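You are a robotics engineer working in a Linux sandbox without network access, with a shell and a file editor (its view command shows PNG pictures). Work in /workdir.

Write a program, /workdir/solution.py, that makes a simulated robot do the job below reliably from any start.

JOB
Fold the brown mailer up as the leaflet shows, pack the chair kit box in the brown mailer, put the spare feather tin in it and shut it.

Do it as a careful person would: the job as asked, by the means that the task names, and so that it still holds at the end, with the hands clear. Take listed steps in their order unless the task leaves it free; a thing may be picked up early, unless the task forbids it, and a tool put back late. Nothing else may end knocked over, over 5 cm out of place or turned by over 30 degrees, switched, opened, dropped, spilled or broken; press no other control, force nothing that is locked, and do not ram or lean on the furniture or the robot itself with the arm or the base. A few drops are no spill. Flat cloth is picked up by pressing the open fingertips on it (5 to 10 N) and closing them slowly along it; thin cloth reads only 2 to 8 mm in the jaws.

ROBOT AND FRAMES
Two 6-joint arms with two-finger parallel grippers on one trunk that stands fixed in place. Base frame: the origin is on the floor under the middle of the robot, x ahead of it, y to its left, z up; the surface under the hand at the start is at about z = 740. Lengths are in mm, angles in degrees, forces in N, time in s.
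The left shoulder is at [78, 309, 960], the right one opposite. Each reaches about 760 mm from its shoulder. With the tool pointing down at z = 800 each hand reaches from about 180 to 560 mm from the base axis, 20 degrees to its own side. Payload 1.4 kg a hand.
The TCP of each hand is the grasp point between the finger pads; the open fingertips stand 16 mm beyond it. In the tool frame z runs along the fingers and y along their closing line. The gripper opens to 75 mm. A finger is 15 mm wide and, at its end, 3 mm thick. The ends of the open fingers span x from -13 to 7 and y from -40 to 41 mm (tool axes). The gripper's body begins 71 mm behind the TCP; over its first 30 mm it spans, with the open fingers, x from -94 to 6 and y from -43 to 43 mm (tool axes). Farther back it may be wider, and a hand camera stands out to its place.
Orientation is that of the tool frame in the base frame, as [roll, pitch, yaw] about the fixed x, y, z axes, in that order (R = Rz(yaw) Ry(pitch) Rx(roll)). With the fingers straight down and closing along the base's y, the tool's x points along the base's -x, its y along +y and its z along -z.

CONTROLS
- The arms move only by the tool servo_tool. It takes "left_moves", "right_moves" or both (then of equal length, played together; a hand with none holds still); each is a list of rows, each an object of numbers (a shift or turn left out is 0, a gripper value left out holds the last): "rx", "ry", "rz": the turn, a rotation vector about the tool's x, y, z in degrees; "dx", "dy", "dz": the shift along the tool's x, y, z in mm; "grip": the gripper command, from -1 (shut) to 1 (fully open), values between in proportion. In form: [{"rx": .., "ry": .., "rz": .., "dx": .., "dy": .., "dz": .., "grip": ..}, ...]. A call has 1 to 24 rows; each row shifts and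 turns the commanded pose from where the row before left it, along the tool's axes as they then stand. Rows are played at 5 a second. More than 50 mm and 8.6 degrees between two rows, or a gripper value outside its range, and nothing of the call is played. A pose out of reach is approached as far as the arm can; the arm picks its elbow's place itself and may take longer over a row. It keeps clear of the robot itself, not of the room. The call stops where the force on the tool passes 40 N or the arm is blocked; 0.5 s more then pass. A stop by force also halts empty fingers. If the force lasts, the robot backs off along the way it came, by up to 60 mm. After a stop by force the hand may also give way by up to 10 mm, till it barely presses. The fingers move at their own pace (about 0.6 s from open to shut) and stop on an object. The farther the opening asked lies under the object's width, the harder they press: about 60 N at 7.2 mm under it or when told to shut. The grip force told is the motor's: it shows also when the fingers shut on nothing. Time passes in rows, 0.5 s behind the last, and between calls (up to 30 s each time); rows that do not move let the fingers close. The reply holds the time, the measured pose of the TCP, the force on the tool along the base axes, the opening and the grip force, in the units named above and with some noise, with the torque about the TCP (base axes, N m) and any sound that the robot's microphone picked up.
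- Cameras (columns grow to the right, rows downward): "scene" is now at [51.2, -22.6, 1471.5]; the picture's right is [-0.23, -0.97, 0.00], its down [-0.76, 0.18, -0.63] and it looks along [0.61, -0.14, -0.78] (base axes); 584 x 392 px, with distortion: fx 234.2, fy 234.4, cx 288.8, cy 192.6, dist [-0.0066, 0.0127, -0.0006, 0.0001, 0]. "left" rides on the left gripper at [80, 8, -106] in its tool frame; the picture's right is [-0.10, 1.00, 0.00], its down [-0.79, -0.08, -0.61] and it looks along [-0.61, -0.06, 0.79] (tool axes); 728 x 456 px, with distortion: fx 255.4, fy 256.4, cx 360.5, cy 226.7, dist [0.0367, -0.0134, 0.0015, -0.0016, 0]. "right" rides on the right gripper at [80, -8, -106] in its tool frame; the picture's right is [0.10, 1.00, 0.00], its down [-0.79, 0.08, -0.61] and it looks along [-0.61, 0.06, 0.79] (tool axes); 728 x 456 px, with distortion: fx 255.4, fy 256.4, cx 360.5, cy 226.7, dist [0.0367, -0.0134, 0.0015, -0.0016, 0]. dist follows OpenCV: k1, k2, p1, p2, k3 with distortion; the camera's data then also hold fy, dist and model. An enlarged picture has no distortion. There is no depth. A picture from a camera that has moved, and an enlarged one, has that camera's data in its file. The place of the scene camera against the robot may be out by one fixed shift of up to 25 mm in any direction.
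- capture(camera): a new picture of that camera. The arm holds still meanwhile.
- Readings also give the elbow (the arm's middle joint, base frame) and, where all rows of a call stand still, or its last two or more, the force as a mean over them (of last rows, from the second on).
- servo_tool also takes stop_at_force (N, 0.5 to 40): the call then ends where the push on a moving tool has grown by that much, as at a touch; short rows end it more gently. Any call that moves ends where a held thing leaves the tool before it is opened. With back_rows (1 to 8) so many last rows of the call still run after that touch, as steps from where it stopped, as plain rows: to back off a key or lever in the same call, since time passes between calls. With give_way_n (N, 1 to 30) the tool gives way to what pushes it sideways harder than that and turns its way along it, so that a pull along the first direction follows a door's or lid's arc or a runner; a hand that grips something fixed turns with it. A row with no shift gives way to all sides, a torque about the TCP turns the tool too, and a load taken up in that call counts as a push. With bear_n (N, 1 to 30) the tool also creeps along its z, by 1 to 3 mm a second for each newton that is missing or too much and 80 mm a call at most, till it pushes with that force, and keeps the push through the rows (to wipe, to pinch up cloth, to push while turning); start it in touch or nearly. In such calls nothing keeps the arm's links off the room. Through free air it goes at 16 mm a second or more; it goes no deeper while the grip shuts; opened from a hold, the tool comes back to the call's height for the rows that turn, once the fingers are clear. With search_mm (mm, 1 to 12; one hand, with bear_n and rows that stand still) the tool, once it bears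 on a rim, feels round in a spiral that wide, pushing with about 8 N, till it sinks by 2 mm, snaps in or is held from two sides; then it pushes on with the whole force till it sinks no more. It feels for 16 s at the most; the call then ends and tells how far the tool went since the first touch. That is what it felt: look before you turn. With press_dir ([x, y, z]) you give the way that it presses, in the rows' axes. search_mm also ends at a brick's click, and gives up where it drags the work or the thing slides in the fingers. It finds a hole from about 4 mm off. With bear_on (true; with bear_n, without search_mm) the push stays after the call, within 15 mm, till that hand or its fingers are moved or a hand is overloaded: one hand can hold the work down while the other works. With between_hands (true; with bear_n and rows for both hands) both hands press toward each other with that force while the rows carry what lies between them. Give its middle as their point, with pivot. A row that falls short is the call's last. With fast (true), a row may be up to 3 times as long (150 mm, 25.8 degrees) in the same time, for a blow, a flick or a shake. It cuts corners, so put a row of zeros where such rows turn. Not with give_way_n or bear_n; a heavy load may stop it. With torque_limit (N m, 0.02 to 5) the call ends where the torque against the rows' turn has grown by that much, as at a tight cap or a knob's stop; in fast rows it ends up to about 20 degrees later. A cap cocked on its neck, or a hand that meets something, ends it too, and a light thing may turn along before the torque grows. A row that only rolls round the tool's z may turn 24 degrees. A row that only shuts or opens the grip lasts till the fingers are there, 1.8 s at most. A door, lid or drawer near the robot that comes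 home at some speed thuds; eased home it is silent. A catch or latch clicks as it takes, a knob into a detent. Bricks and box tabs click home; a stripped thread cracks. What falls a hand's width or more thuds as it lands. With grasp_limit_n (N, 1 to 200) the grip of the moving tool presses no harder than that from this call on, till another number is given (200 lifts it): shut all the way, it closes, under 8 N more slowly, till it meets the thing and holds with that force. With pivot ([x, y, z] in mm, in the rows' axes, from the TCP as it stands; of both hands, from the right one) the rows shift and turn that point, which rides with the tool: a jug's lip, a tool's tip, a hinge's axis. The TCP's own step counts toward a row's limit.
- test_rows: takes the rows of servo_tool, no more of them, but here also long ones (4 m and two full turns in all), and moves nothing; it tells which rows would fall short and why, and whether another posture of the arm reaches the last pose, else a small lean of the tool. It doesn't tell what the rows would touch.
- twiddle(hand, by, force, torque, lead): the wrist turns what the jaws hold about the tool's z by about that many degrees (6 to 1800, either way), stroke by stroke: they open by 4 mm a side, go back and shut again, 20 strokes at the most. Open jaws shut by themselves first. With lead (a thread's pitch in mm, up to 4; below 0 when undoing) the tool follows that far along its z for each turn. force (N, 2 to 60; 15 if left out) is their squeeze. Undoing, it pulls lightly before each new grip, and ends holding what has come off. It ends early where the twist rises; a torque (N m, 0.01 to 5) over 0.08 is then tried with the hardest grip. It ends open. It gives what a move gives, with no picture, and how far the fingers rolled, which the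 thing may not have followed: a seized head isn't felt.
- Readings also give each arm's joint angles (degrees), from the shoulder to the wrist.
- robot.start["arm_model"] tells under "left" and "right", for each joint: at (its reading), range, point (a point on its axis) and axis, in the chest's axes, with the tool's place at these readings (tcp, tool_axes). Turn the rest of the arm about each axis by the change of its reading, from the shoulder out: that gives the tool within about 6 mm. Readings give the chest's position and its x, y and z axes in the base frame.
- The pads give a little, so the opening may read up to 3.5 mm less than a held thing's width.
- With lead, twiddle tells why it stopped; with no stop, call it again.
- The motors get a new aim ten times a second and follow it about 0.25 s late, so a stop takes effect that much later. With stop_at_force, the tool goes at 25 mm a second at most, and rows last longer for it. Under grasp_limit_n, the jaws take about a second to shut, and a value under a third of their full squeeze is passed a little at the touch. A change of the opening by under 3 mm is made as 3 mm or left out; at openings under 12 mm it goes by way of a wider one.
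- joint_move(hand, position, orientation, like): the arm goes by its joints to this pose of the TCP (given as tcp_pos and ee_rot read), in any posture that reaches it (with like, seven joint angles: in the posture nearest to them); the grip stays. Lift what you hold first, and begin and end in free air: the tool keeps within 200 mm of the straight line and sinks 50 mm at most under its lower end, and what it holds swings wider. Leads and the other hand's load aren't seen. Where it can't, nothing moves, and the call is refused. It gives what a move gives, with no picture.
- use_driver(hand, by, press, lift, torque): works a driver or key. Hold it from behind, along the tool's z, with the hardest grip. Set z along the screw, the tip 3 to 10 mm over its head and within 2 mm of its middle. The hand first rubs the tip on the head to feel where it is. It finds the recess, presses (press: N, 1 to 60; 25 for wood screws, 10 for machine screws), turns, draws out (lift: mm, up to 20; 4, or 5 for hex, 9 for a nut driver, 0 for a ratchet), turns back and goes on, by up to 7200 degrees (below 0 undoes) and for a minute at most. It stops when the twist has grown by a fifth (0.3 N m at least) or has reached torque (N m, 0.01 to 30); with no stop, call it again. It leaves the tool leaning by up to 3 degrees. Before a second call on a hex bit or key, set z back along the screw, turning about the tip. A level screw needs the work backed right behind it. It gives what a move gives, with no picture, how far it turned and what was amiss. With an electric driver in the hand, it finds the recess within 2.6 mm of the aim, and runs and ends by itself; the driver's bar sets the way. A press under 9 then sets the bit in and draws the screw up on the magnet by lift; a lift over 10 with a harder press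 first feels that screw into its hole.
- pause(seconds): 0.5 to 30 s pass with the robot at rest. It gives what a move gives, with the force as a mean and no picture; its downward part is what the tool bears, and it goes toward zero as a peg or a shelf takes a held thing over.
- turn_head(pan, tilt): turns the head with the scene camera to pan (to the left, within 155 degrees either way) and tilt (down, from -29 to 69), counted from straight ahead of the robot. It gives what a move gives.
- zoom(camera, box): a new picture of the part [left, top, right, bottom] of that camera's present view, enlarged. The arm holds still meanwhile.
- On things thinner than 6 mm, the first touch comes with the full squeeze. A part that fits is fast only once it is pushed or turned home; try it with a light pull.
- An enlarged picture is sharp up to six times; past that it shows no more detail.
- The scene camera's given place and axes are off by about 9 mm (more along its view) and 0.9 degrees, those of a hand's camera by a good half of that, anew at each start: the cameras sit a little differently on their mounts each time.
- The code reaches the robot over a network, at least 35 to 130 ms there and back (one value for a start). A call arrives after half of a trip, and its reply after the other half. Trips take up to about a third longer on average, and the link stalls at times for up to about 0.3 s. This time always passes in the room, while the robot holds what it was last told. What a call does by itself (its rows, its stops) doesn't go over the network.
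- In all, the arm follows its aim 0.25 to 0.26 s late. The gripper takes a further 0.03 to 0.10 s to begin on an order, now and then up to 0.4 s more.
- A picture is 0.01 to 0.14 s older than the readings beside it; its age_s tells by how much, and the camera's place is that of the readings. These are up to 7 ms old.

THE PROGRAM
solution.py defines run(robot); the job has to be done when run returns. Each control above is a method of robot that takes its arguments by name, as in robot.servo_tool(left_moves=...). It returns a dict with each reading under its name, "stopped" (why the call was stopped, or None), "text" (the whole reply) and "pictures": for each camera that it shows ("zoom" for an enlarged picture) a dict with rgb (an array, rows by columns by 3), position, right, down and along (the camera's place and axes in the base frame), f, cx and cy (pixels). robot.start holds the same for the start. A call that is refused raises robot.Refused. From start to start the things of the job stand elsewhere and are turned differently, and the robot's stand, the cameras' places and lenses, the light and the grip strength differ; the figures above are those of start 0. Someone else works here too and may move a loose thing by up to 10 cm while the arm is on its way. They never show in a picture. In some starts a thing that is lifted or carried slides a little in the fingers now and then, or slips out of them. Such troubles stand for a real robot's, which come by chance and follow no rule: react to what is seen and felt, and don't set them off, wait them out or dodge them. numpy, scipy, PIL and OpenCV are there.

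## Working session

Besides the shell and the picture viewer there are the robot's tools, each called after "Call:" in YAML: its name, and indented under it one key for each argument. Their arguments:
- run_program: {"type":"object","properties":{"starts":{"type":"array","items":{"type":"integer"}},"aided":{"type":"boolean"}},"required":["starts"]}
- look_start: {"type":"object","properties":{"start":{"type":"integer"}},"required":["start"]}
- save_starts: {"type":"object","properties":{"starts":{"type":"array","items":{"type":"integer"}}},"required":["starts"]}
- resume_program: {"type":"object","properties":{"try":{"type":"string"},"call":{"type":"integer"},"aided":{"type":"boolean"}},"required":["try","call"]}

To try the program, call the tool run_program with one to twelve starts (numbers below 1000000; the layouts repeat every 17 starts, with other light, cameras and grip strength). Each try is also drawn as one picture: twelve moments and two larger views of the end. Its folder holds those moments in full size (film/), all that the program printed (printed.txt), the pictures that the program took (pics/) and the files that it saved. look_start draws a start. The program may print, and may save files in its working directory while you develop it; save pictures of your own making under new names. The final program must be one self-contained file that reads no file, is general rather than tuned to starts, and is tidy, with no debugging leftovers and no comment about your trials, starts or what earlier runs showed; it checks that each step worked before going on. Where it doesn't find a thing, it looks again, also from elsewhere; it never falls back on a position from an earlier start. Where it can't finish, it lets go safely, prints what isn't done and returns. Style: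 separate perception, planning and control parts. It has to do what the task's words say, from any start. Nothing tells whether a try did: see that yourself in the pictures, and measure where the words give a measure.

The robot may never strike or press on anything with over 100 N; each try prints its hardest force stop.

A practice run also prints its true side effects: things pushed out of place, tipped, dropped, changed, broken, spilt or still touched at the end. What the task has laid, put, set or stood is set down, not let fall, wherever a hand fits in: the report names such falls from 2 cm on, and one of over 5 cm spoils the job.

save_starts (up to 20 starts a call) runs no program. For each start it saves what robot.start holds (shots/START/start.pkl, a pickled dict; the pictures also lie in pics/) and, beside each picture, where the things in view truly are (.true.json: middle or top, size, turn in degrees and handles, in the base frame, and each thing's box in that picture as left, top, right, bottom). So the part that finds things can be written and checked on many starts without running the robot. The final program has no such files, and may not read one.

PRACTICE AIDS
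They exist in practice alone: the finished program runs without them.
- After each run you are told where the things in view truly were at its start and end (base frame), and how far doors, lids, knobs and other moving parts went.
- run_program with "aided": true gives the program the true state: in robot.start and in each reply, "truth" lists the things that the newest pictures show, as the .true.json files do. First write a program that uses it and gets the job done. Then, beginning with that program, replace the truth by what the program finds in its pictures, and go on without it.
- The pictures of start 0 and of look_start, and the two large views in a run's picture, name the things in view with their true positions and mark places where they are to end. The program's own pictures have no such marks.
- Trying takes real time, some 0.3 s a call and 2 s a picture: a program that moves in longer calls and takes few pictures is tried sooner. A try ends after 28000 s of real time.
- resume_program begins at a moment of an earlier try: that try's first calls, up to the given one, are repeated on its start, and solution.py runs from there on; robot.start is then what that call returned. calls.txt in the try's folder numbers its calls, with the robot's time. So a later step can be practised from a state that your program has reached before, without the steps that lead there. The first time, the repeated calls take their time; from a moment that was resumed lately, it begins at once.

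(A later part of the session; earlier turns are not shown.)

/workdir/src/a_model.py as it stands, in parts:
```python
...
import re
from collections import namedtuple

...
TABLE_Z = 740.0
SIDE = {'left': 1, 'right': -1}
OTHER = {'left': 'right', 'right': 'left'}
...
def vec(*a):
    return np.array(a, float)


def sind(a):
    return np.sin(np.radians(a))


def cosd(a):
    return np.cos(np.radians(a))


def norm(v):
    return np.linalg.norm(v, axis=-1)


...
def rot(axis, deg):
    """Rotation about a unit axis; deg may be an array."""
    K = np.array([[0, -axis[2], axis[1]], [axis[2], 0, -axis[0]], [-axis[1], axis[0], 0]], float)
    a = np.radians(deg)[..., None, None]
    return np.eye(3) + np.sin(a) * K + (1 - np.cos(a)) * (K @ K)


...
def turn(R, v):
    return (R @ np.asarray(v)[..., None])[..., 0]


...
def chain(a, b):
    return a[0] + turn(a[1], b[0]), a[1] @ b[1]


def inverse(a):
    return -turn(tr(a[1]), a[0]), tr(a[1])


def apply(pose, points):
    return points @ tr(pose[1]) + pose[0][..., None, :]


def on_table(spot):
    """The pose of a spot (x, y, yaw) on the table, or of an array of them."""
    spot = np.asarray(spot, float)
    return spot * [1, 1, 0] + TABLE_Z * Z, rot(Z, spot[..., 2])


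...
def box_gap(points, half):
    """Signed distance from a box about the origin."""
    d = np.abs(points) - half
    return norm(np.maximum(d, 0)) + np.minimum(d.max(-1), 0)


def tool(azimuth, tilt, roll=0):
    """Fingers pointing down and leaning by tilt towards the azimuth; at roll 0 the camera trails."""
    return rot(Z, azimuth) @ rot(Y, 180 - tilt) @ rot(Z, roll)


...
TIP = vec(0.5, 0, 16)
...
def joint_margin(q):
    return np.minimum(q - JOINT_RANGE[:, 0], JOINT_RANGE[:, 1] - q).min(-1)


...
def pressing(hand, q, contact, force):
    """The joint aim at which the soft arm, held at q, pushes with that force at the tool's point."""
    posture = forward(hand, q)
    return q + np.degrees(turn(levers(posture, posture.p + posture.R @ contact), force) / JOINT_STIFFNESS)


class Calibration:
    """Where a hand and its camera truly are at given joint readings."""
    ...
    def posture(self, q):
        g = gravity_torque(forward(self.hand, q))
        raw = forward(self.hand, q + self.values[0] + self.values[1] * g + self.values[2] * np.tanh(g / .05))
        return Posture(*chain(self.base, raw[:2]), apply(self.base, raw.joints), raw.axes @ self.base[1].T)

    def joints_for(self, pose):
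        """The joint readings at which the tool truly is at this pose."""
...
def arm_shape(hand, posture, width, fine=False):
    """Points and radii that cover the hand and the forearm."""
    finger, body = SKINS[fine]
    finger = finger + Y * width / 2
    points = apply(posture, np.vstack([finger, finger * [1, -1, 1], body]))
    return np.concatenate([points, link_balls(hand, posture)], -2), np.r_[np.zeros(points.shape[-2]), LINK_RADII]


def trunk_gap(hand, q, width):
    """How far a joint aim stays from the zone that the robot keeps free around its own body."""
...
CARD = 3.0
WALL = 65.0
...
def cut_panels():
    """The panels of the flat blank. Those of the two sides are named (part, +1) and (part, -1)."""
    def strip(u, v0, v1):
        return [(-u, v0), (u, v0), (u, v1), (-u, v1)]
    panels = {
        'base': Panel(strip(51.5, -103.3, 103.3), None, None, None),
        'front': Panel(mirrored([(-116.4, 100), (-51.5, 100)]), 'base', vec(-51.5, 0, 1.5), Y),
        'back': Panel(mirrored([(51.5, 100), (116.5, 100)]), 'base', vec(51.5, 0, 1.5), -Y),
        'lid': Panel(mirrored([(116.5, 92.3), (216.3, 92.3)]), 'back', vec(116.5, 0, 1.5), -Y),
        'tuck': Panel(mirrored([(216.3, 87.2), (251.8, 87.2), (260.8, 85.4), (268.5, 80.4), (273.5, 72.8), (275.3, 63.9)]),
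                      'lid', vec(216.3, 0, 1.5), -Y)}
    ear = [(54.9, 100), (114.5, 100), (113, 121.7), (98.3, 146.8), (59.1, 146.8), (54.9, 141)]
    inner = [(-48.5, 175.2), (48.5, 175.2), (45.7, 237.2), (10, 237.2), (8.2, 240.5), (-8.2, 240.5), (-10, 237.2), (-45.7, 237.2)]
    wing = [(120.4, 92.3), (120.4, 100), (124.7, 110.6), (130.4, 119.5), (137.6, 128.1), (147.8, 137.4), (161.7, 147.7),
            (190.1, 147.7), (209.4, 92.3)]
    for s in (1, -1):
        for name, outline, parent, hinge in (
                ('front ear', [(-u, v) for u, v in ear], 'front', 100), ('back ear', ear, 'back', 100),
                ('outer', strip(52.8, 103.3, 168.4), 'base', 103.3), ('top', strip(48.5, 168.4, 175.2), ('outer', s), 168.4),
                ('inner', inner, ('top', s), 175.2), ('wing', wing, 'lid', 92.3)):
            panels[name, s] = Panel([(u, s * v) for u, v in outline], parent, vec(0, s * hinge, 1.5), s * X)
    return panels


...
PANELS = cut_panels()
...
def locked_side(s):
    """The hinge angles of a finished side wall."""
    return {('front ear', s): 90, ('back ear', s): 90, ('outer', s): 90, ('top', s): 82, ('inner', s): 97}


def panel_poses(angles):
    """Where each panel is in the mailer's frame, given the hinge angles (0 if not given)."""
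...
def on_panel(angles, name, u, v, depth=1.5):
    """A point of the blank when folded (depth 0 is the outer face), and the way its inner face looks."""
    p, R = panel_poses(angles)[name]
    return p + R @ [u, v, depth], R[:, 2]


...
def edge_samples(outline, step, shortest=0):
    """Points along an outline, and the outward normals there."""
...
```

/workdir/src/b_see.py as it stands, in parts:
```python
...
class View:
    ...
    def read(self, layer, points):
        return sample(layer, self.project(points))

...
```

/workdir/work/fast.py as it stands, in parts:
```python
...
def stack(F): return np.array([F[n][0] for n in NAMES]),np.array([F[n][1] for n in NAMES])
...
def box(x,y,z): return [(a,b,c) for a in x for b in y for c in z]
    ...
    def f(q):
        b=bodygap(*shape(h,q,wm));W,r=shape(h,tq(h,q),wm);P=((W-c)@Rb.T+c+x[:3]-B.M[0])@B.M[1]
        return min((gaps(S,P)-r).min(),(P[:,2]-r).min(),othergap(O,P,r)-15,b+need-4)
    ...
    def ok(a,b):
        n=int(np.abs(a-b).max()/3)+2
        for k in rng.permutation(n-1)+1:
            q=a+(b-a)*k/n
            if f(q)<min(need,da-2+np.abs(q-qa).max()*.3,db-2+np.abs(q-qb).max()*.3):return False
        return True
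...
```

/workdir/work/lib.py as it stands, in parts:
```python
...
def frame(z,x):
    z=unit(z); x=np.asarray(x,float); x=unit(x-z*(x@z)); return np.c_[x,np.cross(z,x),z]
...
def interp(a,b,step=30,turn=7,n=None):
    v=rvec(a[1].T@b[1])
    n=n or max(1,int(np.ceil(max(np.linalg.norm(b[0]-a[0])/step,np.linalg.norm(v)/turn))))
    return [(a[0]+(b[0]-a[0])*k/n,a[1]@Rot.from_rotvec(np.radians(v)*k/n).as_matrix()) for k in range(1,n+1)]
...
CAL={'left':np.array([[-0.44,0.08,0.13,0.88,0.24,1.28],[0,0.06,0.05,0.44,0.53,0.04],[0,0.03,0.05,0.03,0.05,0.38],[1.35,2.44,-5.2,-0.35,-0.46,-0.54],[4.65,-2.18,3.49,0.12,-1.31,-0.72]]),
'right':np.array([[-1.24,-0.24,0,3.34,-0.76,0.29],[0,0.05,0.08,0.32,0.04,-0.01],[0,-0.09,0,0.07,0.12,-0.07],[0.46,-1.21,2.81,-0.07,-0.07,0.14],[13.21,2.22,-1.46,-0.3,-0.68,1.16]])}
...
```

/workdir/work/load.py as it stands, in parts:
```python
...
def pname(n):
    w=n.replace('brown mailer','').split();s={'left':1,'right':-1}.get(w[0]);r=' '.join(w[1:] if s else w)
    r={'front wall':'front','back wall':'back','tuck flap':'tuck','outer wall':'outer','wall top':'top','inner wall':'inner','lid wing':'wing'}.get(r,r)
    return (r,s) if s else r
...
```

```bash
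cd /workdir/src; cat > c_keys.py <<'E'

# ======================================================================================
# Planning: the strokes of the hands, in the frame of the thing they work on
# ======================================================================================

NO_FORCE = np.zeros(3)
# A key pose of the fingertips. Its point lies between them, or on one of them (finger +1 or -1). They are to push
# with force there, and grip is the opening asked for where that differs from the width they will have.
Key = namedtuple('Key', 'p R width force finger grip', defaults=(0, NO_FORCE, 0, None))


def eased(key):
    return key._replace(force=NO_FORCE)


def shifted(key, shift):
    return key._replace(p=key.p + shift, force=NO_FORCE)


def drawn_back(key, distance):
    return shifted(key, -distance * key.R[:, 2])


def tipped(key, R, pivot, shift):
    return key._replace(p=pivot + R @ (key.p - pivot) + shift, R=R @ key.R, force=NO_FORCE)


def opened(key, width):
    return key._replace(width=width, grip=None, force=NO_FORCE)


def push(angles, name, u, v, R, force=0):
    """The shut fingertips against the outer face of a panel, at the point (u, v) of the blank."""
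    p, inward = on_panel(angles, name, u, v)
    tips = 2.5 * abs(R[:, 1] @ inward) + 5.5 * abs(R[:, 0] @ inward)
    return Key(p - inward * (CARD / 2 + tips), R, 0, force * inward)


def touch_down(key):
    """From above into touch; only then the force is built up."""
    return [shifted(key, 8 * Z), shifted(key, -4 * Z), key]


def drag_key(u, azimuth):
    return Key(vec(u, 0, CARD), tool(azimuth, 0), 75, -9 * Z)


# ---------------------------------------------------------------- the front wall

Stance = namedtuple('Stance', 'hand roll')
STANCES = [Stance(hand, roll) for hand in ('right', 'left') for roll in (0, 180)]
CREASE = -51.5


def pinch(stance, tilt, u, lean, width, force, grip=None):
    """One finger stands on the base at u and the hand leans inward about it; the other is outside the front wall."""
    s = SIDE[stance.hand]
    R = tool(-90 * s, tilt, stance.roll)
    return Key(vec(u, 35 * s, CARD), rot(Y, lean) @ R, width, -force * Z, np.sign(R[0, 1]), grip)


def crack_stand(stance):
    return pinch(stance, 0, CREASE + 2, -2, 70, 22)


def crack_keys(stance, width, lean):
    """With the wall pinched from its crease to its edge, rolling the hand lifts it off the table."""
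    return [pinch(stance, 0, CREASE - WALL + width + 1, a, width, 22, 0) for a in np.linspace(0, lean, int(lean / 8) + 1)[1:]]


def fold_keys(stance, angle):
    """The stand and the stroke that carry the front wall further from this angle, right over if it is high enough."""
    foot = min(42, 70 - WALL * cosd(angle))
    rise = np.degrees(np.arcsin(min(1, (WALL * sind(angle) + foot * sind(45)) / WALL)))
    stroke = []
    for lean, wall in [(0, angle + 3), (45, 45 + min(rise, 75))] + [(45, 135), (45, 160)] * (rise > 48):
        width = foot * cosd(lean) + WALL * cosd(wall - lean) + 1.5 if wall - lean <= 90 else foot * sind(wall) / sind(wall - lean)
        stroke.append(pinch(stance, 10, CREASE + foot, lean, width, 20, max(0, width - 12)))
    return pinch(stance, 10, CREASE + foot, 0, min(75, foot + WALL * cosd(angle) + 12), 20), stroke


# ---------------------------------------------------------------- holds on the mailer

Clamp = namedtuple('Clamp', 'hand wall key')


def front_clamp(hand, v=62, tilt=26, roll=0):
    s = SIDE[hand]
    return Clamp(hand, 'front', Key(vec(CREASE, s * v, 32), tool(-90 * s, tilt, roll), CARD, NO_FORCE, 0, 0))


def side_clamp(hand, tilt=20):
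    return Clamp(hand, ('outer', SIDE[hand]), Key(vec(-6, 100 * SIDE[hand], 32), tool(0, tilt), 9, NO_FORCE, 0, 0))


def pinned(key):
    """A clamp that also presses the mailer on the table."""
    return key._replace(p=key.p - 2 * Z, force=-6 * Z)


def clamp_entry(clamp, angles):
    """The open fingers astride the wall, which may still lean outward."""
    if clamp.wall != 'front':
        return opened(clamp.key, 40)
    lean = WALL * cosd(min(angles.get('front', 0), 90))
    return shifted(opened(clamp.key, min(72, 30 + 1.3 * lean)), -0.45 * lean * X)


# ---------------------------------------------------------------- the back wall

LIFT_CLAMP = front_clamp('left', 45, 20)
LIFTED = tipped(LIFT_CLAMP.key, rot(X, -17) @ rot(Y, -12), vec(CREASE, 45, 0), vec(8, 0, 70))
BASE_HOLD = Key(vec(-18, 20, CARD), tool(-90, 22), 0, -20 * Z)
FLAP_HOLD = Key(vec(0, 158, CARD), tool(-90, 24, -90), 0, -22 * Z)
# Wall angle, distance from the crease, v, length of finger beyond that point, azimuth, tilt, force.
ROD = [(14, 190, -87, 45, 64, 68, 1), (30, 190, -87, 45, 66, 74, 1.4), (50, 190, -87, 45, 68, 76, 1.4),
       (65, 190, -87, 45, 68, 74, 1.4), (80, 188, -87, 45, 70, 70, 1.4), (95, 185, -87, 45, 72, 64, 1.4),
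       (108, 180, -85, 35, 80, 56, 1.5), (120, 165, -65, 5, 88, 50, 1.7), (132, 135, -58, 0, 88, 46, 2),
       (144, 110, -55, 0, 88, 42, 2.5), (156, 90, -55, 0, 88, 38, 3)]


def rod_key(angle, distance, v, beyond, azimuth, tilt, force):
    """The shut fingers lie like a rod behind the lid, which is the lever for the back wall."""
    R = tool(azimuth, tilt, 90)
    key = push({'back': angle}, 'back', -CREASE + distance, v, R, force)
    inward = vec(-sind(angle), 0, cosd(angle))
    return key._replace(p=key.p + beyond * (R[:, 2] - 0.25 * abs(R[:, 1] @ inward) * inward))


def rod_at(angle):
    return eased(rod_key(*[np.interp(angle, [row[0] for row in ROD], column) for column in zip(*ROD)]))


def rod_entry():
    """Level along the table, under the lid's right edge."""
    key = eased(rod_key(*ROD[0]))
    key, ahead = key._replace(p=key.p * [1, 1, 0] + 16 * Z), rot(Z, ROD[0][4]) @ X
    return [shifted(key, 25 * Z - 90 * ahead), shifted(key, -70 * ahead), key]


def overbend_keys(rows=((150, 78, 4), (158, 68, 6), (166, 62, 8), (172, 60, 11))):
    """Card springs back by two fifths of its bend, so the wall is pressed almost flat."""
    return [push({'back': angle}, 'back', -CREASE + distance, -55, tool(88, 36, 90), force) for angle, distance, force in rows]


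def upright_keys(angle):
    """Pushes a back wall that was knocked outward upright again."""
    return [push({'back': a}, 'back', 101.5, -88, tool(110, 40, 130), force) for a, force in ((angle - 18, 0), (angle, 2), (98, 2))]


# ---------------------------------------------------------------- the ears and the side walls

# Ear angle, height on the wall, azimuth, tilt, roll (as for the right side), force. The first angle counts from the ear's own.
EARS = {
    ('front ear', -1): [(-22, 28, 70, 41, 180), (10, 28, 66, 42, 178), (40, 26, 68, 41, 178), (70, 24, 74, 40, 180),
                        (100, 22, 82, 39, 185), (125, 20, 85, 38, 185), (152, 20, 87, 37, 185)],
    ('back ear', -1): [(-22, 18, 120, 32, 114), (10, 18, 112, 36, 108), (40, 18, 94, 48, 93), (70, 18, 87, 56, 90),
                       (100, 18, 82, 62, 90), (125, 18, 67, 64, 92), (150, 18, 57, 66, 89)],
    ('front ear', 1): [(-22, 34, 16, 26, -80), (10, 34, 49, 34, -59), (40, 34, 72, 44, -51), (70, 34, 89, 55, -47),
                       (100, 34, 101, 61, -45), (125, 36, 108, 64, -45), (148, 38, 115, 65, -41)],
    ('back ear', 1): [(-22, 24, 110, 53, 104), (10, 24, 110, 53, 104), (40, 24, 98, 55, 102), (70, 24, 87, 59, 99),
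                      (100, 24, 81, 62, 96), (125, 26, 73, 63, 99), (148, 28, 64, 63, 103)]}


def ear_keys(name, angles):
    s, end, keys = name[1], 1 if name[0] == 'back ear' else -1, []
    for (angle, height, azimuth, tilt, roll), force in zip(EARS[name], (0, 4.5, 4, 3, 2.5, 2, 2)):
        angle += 0 if keys else angles.get(name, 0)
        if not keys or angle > angles.get(name, 0):
            keys.append(push({**angles, name: angle}, name, end * (height - CREASE), s * 135, tool(-s * azimuth, tilt, -s * roll), force))
    return keys


def side_tool(s, lean, tilt):
    return rot(X, -s * lean) @ tool(0, tilt)


def flap_lift(clamp, s):
    """The holding hand tips the mailer so that the side flap leaves the table."""
    if clamp.wall == 'front':
        return tipped(clamp.key, rot(X, 5 * s), vec(0, -230 * s, 0), 3 * Z)
    return tipped(clamp.key, rot(X, 4 * s), vec(0, -104 * s, 0), 8 * Z)


def flap_entry(s):
    return [Key(vec(-8, s * v, z), side_tool(s, 58, 12)) for v, z in ((262, 24), (256, 9), (221, 9))]


def roll_keys(s):
    """The inner finger carries the side flap up and over the ears; then the outer one backs the outer wall."""
    keys = []
    for outer, bend, along, lean, width, force, u, tilt in (
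            (6, 4, 46, 58, 0, 1.5, -8, 12), (22, 8, 46, 62, 0, 1.5, -8, 10), (45, 10, 42, 66, 0, 1.5, -8, 10),
            (66, 10, 32, 66, 0, 1.5, -10, 15), (88, 12, 22, 64, 10, 3, -12, 22), (90, 40, 20, 54, 30, 4, -14, 28),
            (90, 70, 19, 44, 44, 4, -15, 30), (90, 100, 19, 34, 46, 4, -15, 30), (89, 122, 26, 22, None, 2, -15, 31),
            (89, 145, 34, 10, None, 0, -14, 32)):
        top = min(90, max(bend / 2, bend - 8))
        angles, R = {('outer', s): outer, ('top', s): top, ('inner', s): bend - top}, side_tool(s, lean, tilt)
        (p, inward), across, grip = on_panel(angles, ('inner', s), u, s * (175.2 + along), 0), -s * R[:, 1], None
        if width is None:
            wall, normal = on_panel(angles, ('outer', s), u, s * 120, 0)
            width = (p - wall) @ normal / (across @ normal)
            grip = width + 2 - (bend - 95) / 6
        keys.append(Key(p - across * width / 2 - inward * 2.5 * max(0, across @ inward), R, width, force * inward, 0, grip))
    return keys


def lock_keys(s, roll=22):
    """Down beside the inner wall, press its tab over the base, and roll inward till the tab drops into its slot."""
    R = side_tool(s, 0, 36)
    reach = [Key(vec(-6, s * 90, 30), side_tool(s, 5, 34), 31), Key(vec(2, s * 88, 14), side_tool(s, 2, 36), 37)]
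    press = [Key(vec(2, s * (105 - width / 2), 15), R, width) for width in (34, 9)]
    rolled = []
    for angle in np.linspace(2, roll, 6):
        width = 9.4 + 52 * sind(angle)
        key = Key(vec(3, s * (104.7 - width / 2), 15), R, width, NO_FORCE, 0, width - 8)
        rolled.append(tipped(key, rot(X, s * angle), vec(0, s * 104.8, 66.6), 0))
    return reach + press, rolled, Key(vec(-3, s * 98, 30), R, 40)


# ---------------------------------------------------------------- the lid and the goods

TRAY = {'front': 90, 'back': 90, **locked_side(1), **locked_side(-1)}
SLOTS = {'kit': vec(0, -24), 'tin': vec(0, 56)}


def tuck_key(angles):
    """The jaws on both faces of the tuck flap, coming over its free edge from the left."""
    p, R = panel_poses(angles)['tuck']
    z = -Y * sind(40) - R[:, 0] * cosd(40)
    x = np.cross(R[:, 2], z)
    x = x * np.sign(x[1])
    return Key(p + R @ [242.3, 50, CARD / 2], np.c_[x, np.cross(z, x), z], CARD, NO_FORCE, 0, 0)


def tuck_keys(rows=((-15, 20), (-30, 45), (-45, 75), (-55, 100), (-60, 120), (-62, 135))):
    return [tuck_key({**TRAY, 'lid': lid, 'tuck': tuck}) for lid, tuck in rows]


def wing_keys(s, angles):
    """The lid gives way while the wing is pushed round, so the stroke leads it."""
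    name, keys = ('wing', s), []
    for angle, out, lead, force in ((-34, 45, 0, 0), (10, 43, 9, 3), (52, 42, 10, 3.3), (84, 43, 4, 3), (110, 43, -3, 3),
                                    (140, 42, -10, 3), (170, 42, -15, 3)):
        angle += 0 if keys else angles.get(name, 0)
        if not keys or angle > angles.get(name, 0) - 8:
            keys.append(push({**angles, 'lid': angles['lid'] + lead, name: angle}, name, 170.5, s * (92.3 + out), tool(-s * 50, 66), force))
    return keys


def shut_keys(angles):
    """The open fingers fork over the crease between lid and tuck flap: one lowers the lid, the other steers the flap in."""
    def point(lid, tuck, along, clear=0):
        return on_panel({**TRAY, 'back': 89, 'lid': lid, 'tuck': tuck}, 'tuck' if along > 0 else 'lid', 216.3 + along, 0, -clear)[0]

    def fork(middle, y, width, force):
        z = np.cross(Y, y) * cosd(34) - Y * sind(34)
        return Key(middle, np.c_[np.cross(y, z), y, z], width, -force * Z)

    def one(lid, tuck, along, slope, width, force, clear=1.5):
        y = vec(cosd(slope), 0, sind(slope))
        return fork(point(lid, tuck, along, clear) + y * np.sign(along) * width / 2, y, width, force)

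    def both(lid, tuck, back, force):
        a, b = point(lid, tuck, -back), point(lid, tuck, 35)
        key = fork((a + b) / 2, (a - b) / norm(a - b), norm(a - b) - 1, force)
        return key._replace(p=key.p - 1.5 * key.R[:, 2])
    lid, tuck = angles['lid'], angles['tuck']
    return [one(lid, tuck, 35, -8, 52, 2, 5.5), one(lid + 8, 92, 35, -8, 50, 2), one(max(0, lid + 10), 104, 35, -8, 44, 2),
            both(max(15, lid + 12), 106, 20, 3), both(30, 108, 24, 3), both(45, 112, 26, 3.5), both(56, 115, 26, 3.5),
            both(62, 115, 26, 3.5), both(67, 114, 26, 3.5), one(70, 110, -26, 26, 56, 5), one(76, 100, -26, 22, 75, 5),
            one(84, 100, -26, 15, 75, 7), one(92, 100, -26, 10, 75, 7), one(92, 100, -26, 10, 75, 14)]


def grasp_key(name, azimuth, tilt):
    """In the good's own frame, whose x runs along the kit box."""
    return Key(vec(0, 0, 6), tool(azimuth, tilt), GOODS[name][0][1], NO_FORCE, 0, 0)


def packed_key(name, tilt):
    return grasp_key(name, -90, tilt)._replace(p=np.r_[SLOTS[name], 6 + CARD])
E
cat > c_plan.py <<'E'

# ======================================================================================
# Planning: where the work fits, and the ways through free air
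# ======================================================================================

class Room:
    """The table and the things on and around it that the hands and the mailer must keep off."""

    def __init__(self, table, leaflet):
        self.table, self.leaflet, self.goods = table, leaflet, {}

    def fixed_gap(self, points):
        """Distance from the leaflet with its stand, the wall behind the table and whatever lies to the table's right."""
        x, y, z = np.moveaxis(apply(inverse(on_table(self.leaflet)), points), -1, 0)
        beyond = np.stack([z * sind(30) - x * cosd(30), x - 215, np.abs(y) - 212, z - 260], -1)
        leaflet = norm(np.maximum(beyond, 0)) + np.minimum(beyond.max(-1), 0)
        desk = np.maximum(points[..., 1] - self.table[1] + 10, z - 15)
        return np.minimum(np.minimum(leaflet, desk), self.table[0] + TABLE_SIZE[0] - points[..., 0])

    def good_gap(self, name, points):
        size = GOODS[name][0]
        return box_gap(apply(inverse(on_table(self.goods[name])), points) - Z * size[2] / 2, size / 2)

    def gap(self, points, goods):
        return np.min([self.fixed_gap(points)] + [self.good_gap(name, points) for name in goods], 0)

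    def inside(self, points):
        """How far points lie inside the table's edges."""
        return -box_gap(points[..., :2] - self.table - TABLE_SIZE / 2, TABLE_SIZE / 2)


def card_points(angles):
    """Points along the rims of all panels, in the mailer's frame."""
    return np.vstack([apply(pose, edge_samples(PANELS[name].outline, 30)[0]) for name, pose in panel_poses(angles).items()]
                     + [apply(pose, np.c_[PANELS[name].outline, np.zeros(len(PANELS[name].outline))])
                        for name, pose in panel_poses(angles).items()])


def joint_aim(calibration, key, place):
    """The joint readings at a key, and the aim beyond them at which the soft arm gives the key's force."""
    p, R = chain(place, key[:2])
    contact = TIP + Y * key.finger * (key.width / 2 + 1)
    q = calibration.joints_for((p - R @ contact, R))
    return q, pressing(calibration.hand, q, contact, turn(place[1], key.force))


# What a stage of the job needs room for: the keys of each hand, and the shapes that the mailer takes.
Stage = namedtuple('Stage', 'keys shapes')
AMPLE = 12


class Planner:
    """Judges places and ways by their margin: the least of the gaps (mm) and the joints' reserves (degrees)."""

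    def __init__(self, calibrations, room):
        self.calibrations, self.room = calibrations, room

    def key_margin(self, hand, key, spots, goods=()):
        place, calibration = on_table(spots), self.calibrations[hand]
        q, aim = joint_aim(calibration, key, place)
        points, radii = arm_shape(hand, calibration.posture(q), key.width)
        margins = [np.minimum(joint_margin(q), joint_margin(aim) + 2), trunk_gap(hand, aim, key.width),
                   (self.room.gap(points, goods) - radii).min(-1) - 12, (points[..., 2] - radii)[..., radii > 0].min(-1) - TABLE_Z - 4]
        if key.force[2] < -8 and key.p[2] < 10:
            margins.append(self.room.inside(chain(place, key[:2])[0]) - 6)
        return np.min(margins, 0)

    def card_margin(self, shape, spots, goods=()):
        place = on_table(spots)
        return np.minimum(self.room.gap(apply(place, card_points(shape)), goods).min(-1) - 8, self.room.inside(place[0]) - 25)

    def margin(self, stage, spots, goods=()):
        """The margin of a stage at each spot; hopeless spots are not examined further."""
        spots = np.atleast_2d(spots)
        checks = [partial(self.card_margin, shape) for shape in stage.shapes]
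        checks += [partial(self.key_margin, hand, key) for hand, keys in stage.keys.items() for key in keys]
        margin = np.full(len(spots), float(AMPLE))
        for check in checks[::3] + checks[1::3] + checks[2::3]:
            alive = margin > -15
            if alive.any():
                margin[alive] = np.minimum(margin[alive], check(spots[alive], goods))
        return margin


def stages():
    """The stages of the job that follow the front wall."""
    walls, lid = {'front': 90, 'back': 88}, {**TRAY, 'lid': -24, 'tuck': 70}
    found = {'back wall': Stage(
        {'left': [LIFT_CLAMP.key, LIFTED, BASE_HOLD, FLAP_HOLD],
         'right': rod_entry() + [rod_key(*row) for row in ROD] + overbend_keys() + [drawn_back(rod_at(72), 90)]},
        [{'front': 75}])}
    for s, clamp, shape in ((-1, front_clamp('left'), walls), (1, side_clamp('right', 34), {**walls, **locked_side(-1)})):
        keys, (reach, rolled, off) = flap_entry(s) + roll_keys(s), lock_keys(s)
        for name in (('front ear', s), ('back ear', s)):
            stroke = ear_keys(name, {**shape, ('back ear', s): -29})
            keys += [drawn_back(stroke[0], 30)] + stroke
        found['side', s] = Stage({clamp.hand: [pinned(clamp.key), flap_lift(clamp, s)],
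                                  OTHER[clamp.hand]: keys + reach + rolled[-1:] + [drawn_back(off, 70)] + upright_keys(80) * (s < 0)}, [shape])
    found['tuck'] = Stage({'right': [pinned(side_clamp('right', 34).key)], 'left': [drawn_back(tuck_key(TRAY), 60)] + tuck_keys()},
                          [{**TRAY, 'lid': -62, 'tuck': 135}])
    found['pack'] = Stage({'left': [shifted(packed_key(name, 15), z * Z) for name in GOODS for z in (0, 85)]}, [lid])
    for s, clamp in ((1, side_clamp('right')), (-1, front_clamp('left', 50))):
        stroke = wing_keys(s, lid)
        found['wing', s] = Stage({clamp.hand: [pinned(clamp.key)], OTHER[clamp.hand]: [shifted(stroke[0], s * 38 * Y)] + stroke}, [lid])
    stroke = shut_keys(lid)
    found['shut'] = Stage({'left': [shifted(stroke[0], 35 * Z)] + stroke}, [lid])
    return found
E
sed -i 's/^from collections import namedtuple/from collections import namedtuple\nfrom functools import partial/' a_model.py
cd ../work; cat > lay.py <<'E'
LAY=pickle.load(open('/workdir/work/lay.pkl','rb'))
LAY[13]['leaflet']=vec(530,305,0);LAY[14]['leaflet']=vec(465,343,0);LAY[16]['leaflet']=vec(520,190,0)
CAL0={h:Calibration(h,Calibration.USUAL*0) for h in SIDE}
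def planner(i):
    L=LAY[i];room=Room(L['table'],L['leaflet']);room.goods={n:L[n] for n in GOODS};return Planner({h:Calibration(h) for h in SIDE},room)
def mesh(*axes): return np.stack(np.meshgrid(*axes,indexing='ij'),-1).reshape(-1,len(axes)).astype(float)
E
cat > t.py <<'E'
exec(open('load.py').read());exec(open('lay.py').read())
ST=stages();P=planner(5)
for n,s in {'back wall':(342,-140,0),('side',-1):(368,-147,1),('side',1):(371,-136,3),'tuck':(373,-140,2),'pack':(360,-84,17),('wing',1):(361,-84,17),('wing',-1):(363,-83,17),'shut':(340,-50,17)}.items():
    print(n,P.margin(ST[n],vec(*s)))
G=mesh(np.arange(280,451,10),np.arange(-340,81,20),np.arange(-35,50,7))
for i in (5,0,11,12,15,3,2):
    P=planner(i);print('layout',i,LAY[i]['leaflet'],LAY[i]['table'])
    for n,st in ST.items():
        t=time.time();m=P.margin(st,G);k=m.argmax();ok=G[m>4]
        print('  %-14s best %.0f at %s  n>4: %d n>0: %d'%(n,m[k],G[k],len(ok),(m>0).sum()),ok.min(0) if len(ok) else '',ok.max(0) if len(ok) else '','%.1fs'%(time.time()-t))
E
timeout 550 python3 t.py
```

```text
back wall [12.]
('side', -1) [-13.7]
('side', 1) [-43.4]
tuck [-7.7]
pack [12.]
('wing', 1) [-15.3]
('wing', -1) [5.]
shut [12.]
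layout 5 [498. 348.  -2.] [ 160. -510.]
  back wall      best 12 at [ 330. -180.    0.]  n>4: 123 n>0: 180 [ 300. -200.  -21.] [400. -20.   7.] 1.2s
  ('side', -1)   best -7 at [ 410. -140.   -7.]  n>4: 0 n>0: 0   1.4s
  ('side', 1)    best -5 at [ 380. -200.    7.]  n>4: 0 n>0: 0   1.3s
  tuck           best 12 at [ 320. -320.   42.]  n>4: 862 n>0: 1164 [ 280. -340.  -14.] [450.  20.  49.] 1.3s
  pack           best 12 at [ 280. -140.  -35.]  n>4: 2092 n>0: 2159 [ 280. -160.  -35.] [450.  80.  49.] 1.1s
  ('wing', 1)    best 12 at [ 340. -340.   14.]  n>4: 1006 n>0: 1319 [ 310. -340.  -35.] [450.  80.  49.] 1.4s
  ('wing', -1)   best 12 at [ 330. -200.   21.]  n>4: 861 n>0: 1103 [ 300. -300.   -7.] [450.  80.  42.] 1.5s
  shut           best 12 at [ 330. -140.   21.]  n>4: 567 n>0: 656 [ 320. -200.    7.] [450.  80.  49.] 2.4s
layout 0 [616. 230.   2.] [ 305. -605.]
  back wall      best 12 at [ 350. -200.   -7.]  n>4: 171 n>0: 231 [ 340. -220.  -21.] [450. -40.   7.] 1.6s
  ('side', -1)   best -7 at [ 410. -140.   -7.]  n>4: 0 n>0: 0   1.4s
  ('side', 1)    best 4 at [ 420. -140.    7.]  n>4: 2 n>0: 8 [ 420. -160.    7.] [ 420. -140.    7.] 1.6s
  tuck           best 12 at [ 350. -300.   42.]  n>4: 863 n>0: 1119 [ 340. -320.  -14.] [450.  80.  49.] 1.1s
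  pack           best 12 at [ 350. -100.  -35.]  n>4: 1378 n>0: 1378 [ 340. -120.  -35.] [450.  80.  49.] 0.9s
  ('wing', 1)    best 12 at [ 350. -340.    7.]  n>4: 1412 n>0: 1685 [ 340. -340.  -35.] [450.  80.  49.] 1.2s
  ('wing', -1)   best 12 at [ 350. -260.    7.]  n>4: 904 n>0: 1081 [ 340. -280.   -7.] [450.  80.  49.] 1.1s
  shut           best 12 at [ 350. -180.   35.]  n>4: 539 n>0: 603 [ 340. -200.    7.] [450.  80.  49.] 2.2s
layout 11 [442. 158.   1.] [ 105. -705.]
  back wall      best 8 at [ 320. -220.   -7.]  n>4: 3 n>0: 11 [ 310. -220.   -7.] [ 320. -200.   -7.] 0.7s
  ('side', -1)   best -13 at [ 450. -300.  -35.]  n>4: 0 n>0: 0   0.6s
  ('side', 1)    best -15 at [360.  40.   0.]  n>4: 0 n>0: 0   0.5s
  tuck           best 12 at [ 320. -320.   42.]  n>4: 329 n>0: 486 [ 280. -340.   14.] [450. -60.  49.] 0.9s
  pack           best 12 at [ 280. -140.  -35.]  n>4: 1108 n>0: 1219 [ 280. -160.  -35.] [390.  80.  49.] 0.9s
  ('wing', 1)    best 12 at [ 340. -340.   14.]  n>4: 555 n>0: 716 [ 310. -340.  -14.] [ 450. -160.   49.] 1.0s
  ('wing', -1)   best 12 at [ 330. -200.   21.]  n>4: 343 n>0: 491 [ 300. -300.   -7.] [450.  20.  35.] 1.1s
  shut           best 12 at [ 330. -140.   21.]  n>4: 213 n>0: 281 [ 320. -200.    7.] [430.  20.  49.] 1.9s
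layout 12 [446. 172.   0.] [ 105. -655.]
  back wall      best 8 at [ 320. -220.   -7.]  n>4: 4 n>0: 14 [ 300. -220.   -7.] [ 320. -200.    0.] 0.7s
  ('side', -1)   best -11 at [290. -20.  21.]  n>4: 0 n>0: 0   0.7s
  ('side', 1)    best -15 at [360.  40.   0.]  n>4: 0 n>0: 0   0.5s
  tuck           best 12 at [ 320. -320.   42.]  n>4: 365 n>0: 530 [ 280. -340.   14.] [450. -60.  49.] 1.0s
  pack           best 12 at [ 280. -140.  -35.]  n>4: 1154 n>0: 1286 [ 280. -160.  -35.] [400.  80.  49.] 0.8s
  ('wing', 1)    best 12 at [ 340. -340.   14.]  n>4: 577 n>0: 740 [ 310. -340.  -14.] [ 450. -140.   49.] 1.1s
  ('wing', -1)   best 12 at [ 330. -200.   21.]  n>4: 366 n>0: 523 [ 300. -300.   -7.] [450.  20.  35.] 1.2s
  shut           best 12 at [ 330. -140.   21.]  n>4: 239 n>0: 312 [ 320. -200.    7.] [430.  20.  49.] 1.9s
layout 15 [432. 218.   1.] [ 105. -655.]
  back wall      best 8 at [ 320. -220.   -7.]  n>4: 5 n>0: 23 [ 300. -220.   -7.] [ 320. -180.    0.] 0.8s
  ('side', -1)   best -9 at [290.   0.  21.]  n>4: 0 n>0: 0   0.8s
  ('side', 1)    best -13 at [ 390. -340.   14.]  n>4: 0 n>0: 0   0.7s
  tuck           best 12 at [ 320. -320.   42.]  n>4: 452 n>0: 634 [ 280. -340.    7.] [450. -60.  49.] 1.0s
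  pack           best 12 at [ 280. -140.  -35.]  n>4: 1154 n>0: 1265 [ 280. -160.  -35.] [420.  80.  49.] 0.8s
  ('wing', 1)    best 12 at [ 340. -340.   14.]  n>4: 612 n>0: 784 [ 310. -340.  -21.] [ 450. -160.   49.] 1.2s
  ('wing', -1)   best 12 at [ 330. -200.   21.]  n>4: 414 n>0: 571 [ 300. -300.   -7.] [450.  20.  35.] 1.0s
  shut           best 12 at [ 330. -140.   21.]  n>4: 298 n>0: 368 [ 320. -200.    7.] [450.  20.  49.] 2.0s
layout 3 [474. 284.  -2.] [ 155. -555.]
  back wall      best 12 at [ 330. -180.    0.]  n>4: 73 n>0: 121 [ 300. -220.  -21.] [400. -80.   7.] 0.9s
  ('side', -1)   best -8 at [360. -60.   7.]  n>4: 0 n>0: 0   1.4s
  ('side', 1)    best -13 at [ 380. -260.   14.]  n>4: 0 n>0: 0   0.9s
  tuck           best 12 at [ 320. -320.   42.]  n>4: 696 n>0: 957 [ 280. -340.   -7.] [450. -20.  49.] 1.3s
  pack           best 12 at [ 280. -140.  -35.]  n>4: 1747 n>0: 1836 [ 280. -160.  -35.] [450.  80.  49.] 1.1s
  ('wing', 1)    best 12 at [ 340. -340.   14.]  n>4: 806 n>0: 1060 [ 310. -340.  -28.] [450. -80.  49.] 1.2s
  ('wing', -1)   best 12 at [ 330. -200.   21.]  n>4: 743 n>0: 955 [ 300. -300.   -7.] [450.  80.  42.] 1.3s
  shut           best 12 at [ 330. -140.   21.]  n>4: 491 n>0: 578 [ 320. -200.    7.] [450.  80.  49.] 2.7s
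layout 2 [488. 194.  -1.] [ 160. -655.]
  back wall      best 12 at [ 340. -220.   -7.]  n>4: 33 n>0: 59 [ 300. -220.  -14.] [ 370. -160.    0.] 1.0s
  ('side', -1)   best -7 at [ 410. -140.   -7.]  n>4: 0 n>0: 0   1.3s
  ('side', 1)    best -13 at [ 380. -300.   14.]  n>4: 0 n>0: 0   0.9s
  tuck           best 12 at [ 320. -320.   42.]  n>4: 572 n>0: 828 [ 280. -340.  -14.] [450.   0.  49.] 1.4s
  pack           best 12 at [ 280. -140.  -35.]  n>4: 1643 n>0: 1764 [ 280. -160.  -35.] [420.  80.  49.] 1.1s
  ('wing', 1)    best 12 at [ 340. -340.   14.]  n>4: 790 n>0: 1061 [ 310. -340.  -21.] [450.  80.  49.] 1.3s
  ('wing', -1)   best 12 at [ 330. -200.   21.]  n>4: 666 n>0: 889 [ 300. -300.   -7.] [450.  80.  42.] 1.2s
  shut           best 12 at [ 330. -140.   21.]  n>4: 378 n>0: 473 [ 320. -200.    7.] [450.  80.  49.] 2.2s
```

```bash
cd /workdir/work; cat >> lay.py <<'E'
def detail(P,hand,key,spot,shape=None):
    place,c=on_table(spot),P.calibrations[hand];q,aim=joint_aim(c,key,place);pts,r=arm_shape(hand,c.posture(q),key.width)
    m=np.minimum(q-JOINT_RANGE[:,0],JOINT_RANGE[:,1]-q);g=P.room.fixed_gap(pts)-r;k=g.argmin();zz=(pts[:,2]-r-740)[r>0]
    return 'j%d %.0f/%.0f trunk %.0f room %.0f%s(%d) low %.0f(%d)'%(m.argmin()+1,m.min(),joint_margin(aim),trunk_gap(hand,aim,key.width),g[k],pts[k].round(),k-len(r),zz.min(),zz.argmin())
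def explain(P,st,spot,lim=8):
    spot=np.array(spot,float)
    for sh in st.shapes: print(' card %.0f'%P.card_margin(sh,spot[None])[0])
    for h,ks in st.keys.items():
        for i,k in enumerate(ks):
            m=P.key_margin(h,k,spot[None])[0]
            if m<lim: print(' ',h,i,k.p.round(),'%.0f'%m,detail(P,h,k,spot))
E
cat > t.py <<'E'
exec(open('load.py').read());exec(open('lay.py').read())
import lib
ST=stages();P=planner(5)
P.calibrations={h:Calibration(h,lib.CAL[h]) for h in SIDE}
for n,s in {('side',-1):(368,-147,1),('side',1):(371,-136,3),'tuck':(373,-140,2),('wing',1):(361,-84,17),('wing',-1):(363,-83,17)}.items():
    print(n);explain(P,ST[n],s)
E
timeout 550 python3 t.py
```

```text
('side', -1)
 card 76
  right 1 [  -8. -256.    9.] -2 j4 20/20 trunk 94 room 10[ 421. -604.  800.](-15) low 25(8)
  right 2 [  -8. -221.    9.] 2 j4 29/29 trunk 73 room 14[ 425. -567.  804.](-15) low 29(8)
  right 3 [  -8. -221.   13.] 6 j4 28/27 trunk 72 room 18[ 425. -567.  808.](-15) low 33(8)
  right 8 [-14. -97.  77.] -4 j3 -4/-4 trunk 23 room 119[ 323. -374.  910.](-10) low 97(5)
  right 9 [-15. -96.  62.] -9 j3 -9/-10 trunk 19 room 130[ 316. -354.  916.](-10) low 90(5)
  right 10 [-15. -97.  52.] -11 j3 -11/-11 trunk 20 room 151[ 316. -333.  923.](-10) low 89(5)
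  right 11 [-15. -90.  48.] -13 j3 -13/-13 trunk 23 room 175[ 295. -309.  962.](-11) low 92(5)
  right 12 [-14. -91.  38.] -13 j3 -13/-13 trunk 27 room 212[ 292. -272.  961.](-11) low 85(5)
  right 13 [ -75. -149.   52.] -2 j3 -2/-2 trunk 31 room 68[ 288. -452.  818.](-46) low 79(14)
  right 14 [ -68. -131.   30.] -4 j3 -4/-4 trunk 38 room 70[ 316. -468.  860.](-15) low 57(14)
  right 15 [ -51. -135.   30.] -3 j3 -3/-2 trunk 62 room 72[ 326. -471.  862.](-15) low 55(14)
  right 16 [ -34. -131.   28.] 0 j3 0/1 trunk 78 room 75[ 352. -461.  865.](-15) low 55(14)
  right 17 [ -21. -117.   26.] 5 j3 5/5 trunk 96 room 75[ 382. -444.  865.](-15) low 55(14)
  right 20 [-30. -72.  21.] 6 j3 6/6 trunk 102 room 103[ 407. -382.  868.](-15) low 56(14)
  right 28 [ 30. -72.  20.] 1 j3 1/2 trunk 72 room 87[ 415. -402.  877.](-15) low 35(14)
  right 29 [ -6. -90.  30.] -13 j3 -13/-13 trunk 32 room 213[ 262. -280. 1007.](-14) low 74(5)
  right 30 [  2. -88.  14.] -13 j3 -13/-13 trunk 37 room 211[ 264. -270.  988.](-14) low 53(5)
  right 31 [  2. -88.  15.] -13 j3 -13/-13 trunk 37 room 216[ 265. -265.  989.](-14) low 55(5)
  right 32 [   2. -100.   15.] -14 j3 -14/-14 trunk 38 room 205[ 263. -276.  989.](-14) low 55(5)
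  right 33 [   3. -111.   13.] -8 j3 -8/-8 trunk 37 room 245[ 321. -275.  827.](-45) low 51(5)
  right 34 [-44. -98.  87.] -15 j3 -15/-15 trunk 16 room 230[ 253. -290.  918.](-44) low 126(5)
('side', 1)
 card 74
  right 0 [  -6. -100.   30.] -10 j3 -10/-12 trunk 22 room 214[ 271. -267. 1008.](-14) low 75(5)
  right 1 [  -6. -102.   40.] -11 j3 -11/-11 trunk 40 room 223[ 265. -262. 1017.](-13) low 84(5)
  left 0 [ -8. 262.  24.] -0 j3 -0/-0 trunk 49 room 85[419. 236. 780.](-47) low 56(14)
  left 1 [ -8. 256.   9.] 0 j3 0/0 trunk 49 room 77[420. 230. 765.](-47) low 41(14)
  left 2 [ -8. 221.   9.] 0 j3 0/0 trunk 50 room 74[421. 195. 765.](-47) low 41(14)
  left 3 [ -8. 221.  13.] 0 j3 0/0 trunk 53 room 76[421. 194. 769.](-47) low 46(14)
  left 4 [ -8. 212.  48.] 0 j3 0/1 trunk 57 room 86[425. 184. 796.](-47) low 73(14)
  left 5 [ -8. 181.  85.] -0 j3 -0/0 trunk 59 room 98[427. 153. 825.](-47) low 101(14)
  left 6 [-10. 143.  98.] -2 j3 -2/-2 trunk 51 room 114[418. 121. 840.](-47) low 114(5)
  left 7 [-12. 106.  91.] -3 j3 -3/-2 trunk 36 room 133[405.  90. 841.](-47) low 104(5)
  left 8 [-14.  97.  77.] -1 j3 -1/-1 trunk 21 room 150[398.  66. 846.](-68) low 97(5)
  left 9 [-15.  96.  62.] 3 j3 3/2 trunk 15 room 154[394.  64. 846.](-68) low 90(5)
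  left 16 [-32. 129.  36.] 0 j3 0/1 trunk 67 room 149[353. 138. 841.](-18) low 80(5)
  left 17 [-20. 116.  36.] 2 j3 2/2 trunk 80 room 91[403. 125. 811.](-18) low 50(5)
  left 21 [ 92. 139.  42.] -43 j3 31/31 trunk 222 room -31[575. 129. 885.](-17) low 71(14)
  left 22 [ 84. 117.  24.] -21 j3 32/32 trunk 214 room -9[537. 125. 872.](-11) low 53(14)
  left 23 [ 53. 136.  25.] -26 j5 34/33 trunk 172 room -14[556. 115. 872.](-16) low 54(14)
  left 24 [ 35. 131.  26.] 3 j5 35/34 trunk 132 room 15[524. 119. 894.](-15) low 53(14)
tuck
 card 127
  right 0 [  -6. -100.   30.] -11 j3 -11/-12 trunk 22 room 214[ 271. -270. 1008.](-14) low 75(5)
('wing', 1)
 card 134
  left 0 [ 98. 166. 105.] -16 j3 -16/-16 trunk 86 room 126[406. 107. 840.](-78) low 61(5)
  left 1 [ 98. 128. 105.] -9 j3 -9/-9 trunk 108 room 131[417.  71. 840.](-78) low 61(5)
  left 2 [ 62. 135. 120.] -15 j3 -15/-15 trunk 68 room 168[380.  67. 855.](-78) low 76(5)
  left 3 [ 36. 122. 126.] -15 j3 -15/-14 trunk 50 room 196[359.  47. 861.](-78) low 83(5)
  left 4 [ 30. 102. 132.] -11 j3 -11/-10 trunk 53 room 208[360.  26. 867.](-78) low 88(5)
  left 5 [ 39.  81. 134.] -5 j3 -5/-5 trunk 68 room 208[374.   8. 869.](-78) low 90(5)
  left 6 [ 58.  61. 127.] 0 j3 0/1 trunk 91 room 199[398.  -5. 862.](-78) low 84(5)
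  left 7 [ 76.  52. 116.] 4 j3 4/4 trunk 109 room 183[378.  65. 884.](-43) low 72(5)
('wing', -1)
 card 133
  right 3 [  36. -122.  126.] 6 j3 6/5 trunk 170 room 159[ 378. -340.  844.](-18) low 83(5)
  right 4 [  30. -102.  132.] 2 j3 2/2 trunk 156 room 177[ 367. -322.  849.](-18) low 88(5)
  right 5 [ 39. -81. 134.] 2 j3 2/2 trunk 154 room 200[ 369. -299.  851.](-18) low 90(5)
  right 6 [ 58. -61. 127.] 3 j3 3/4 trunk 164 room 214[ 375. -270.  986.](-11) low 84(5)
  right 7 [ 76. -52. 116.] 6 j3 6/6 trunk 177 room 222[ 443. -238. 1033.](-15) low 72(5)
```

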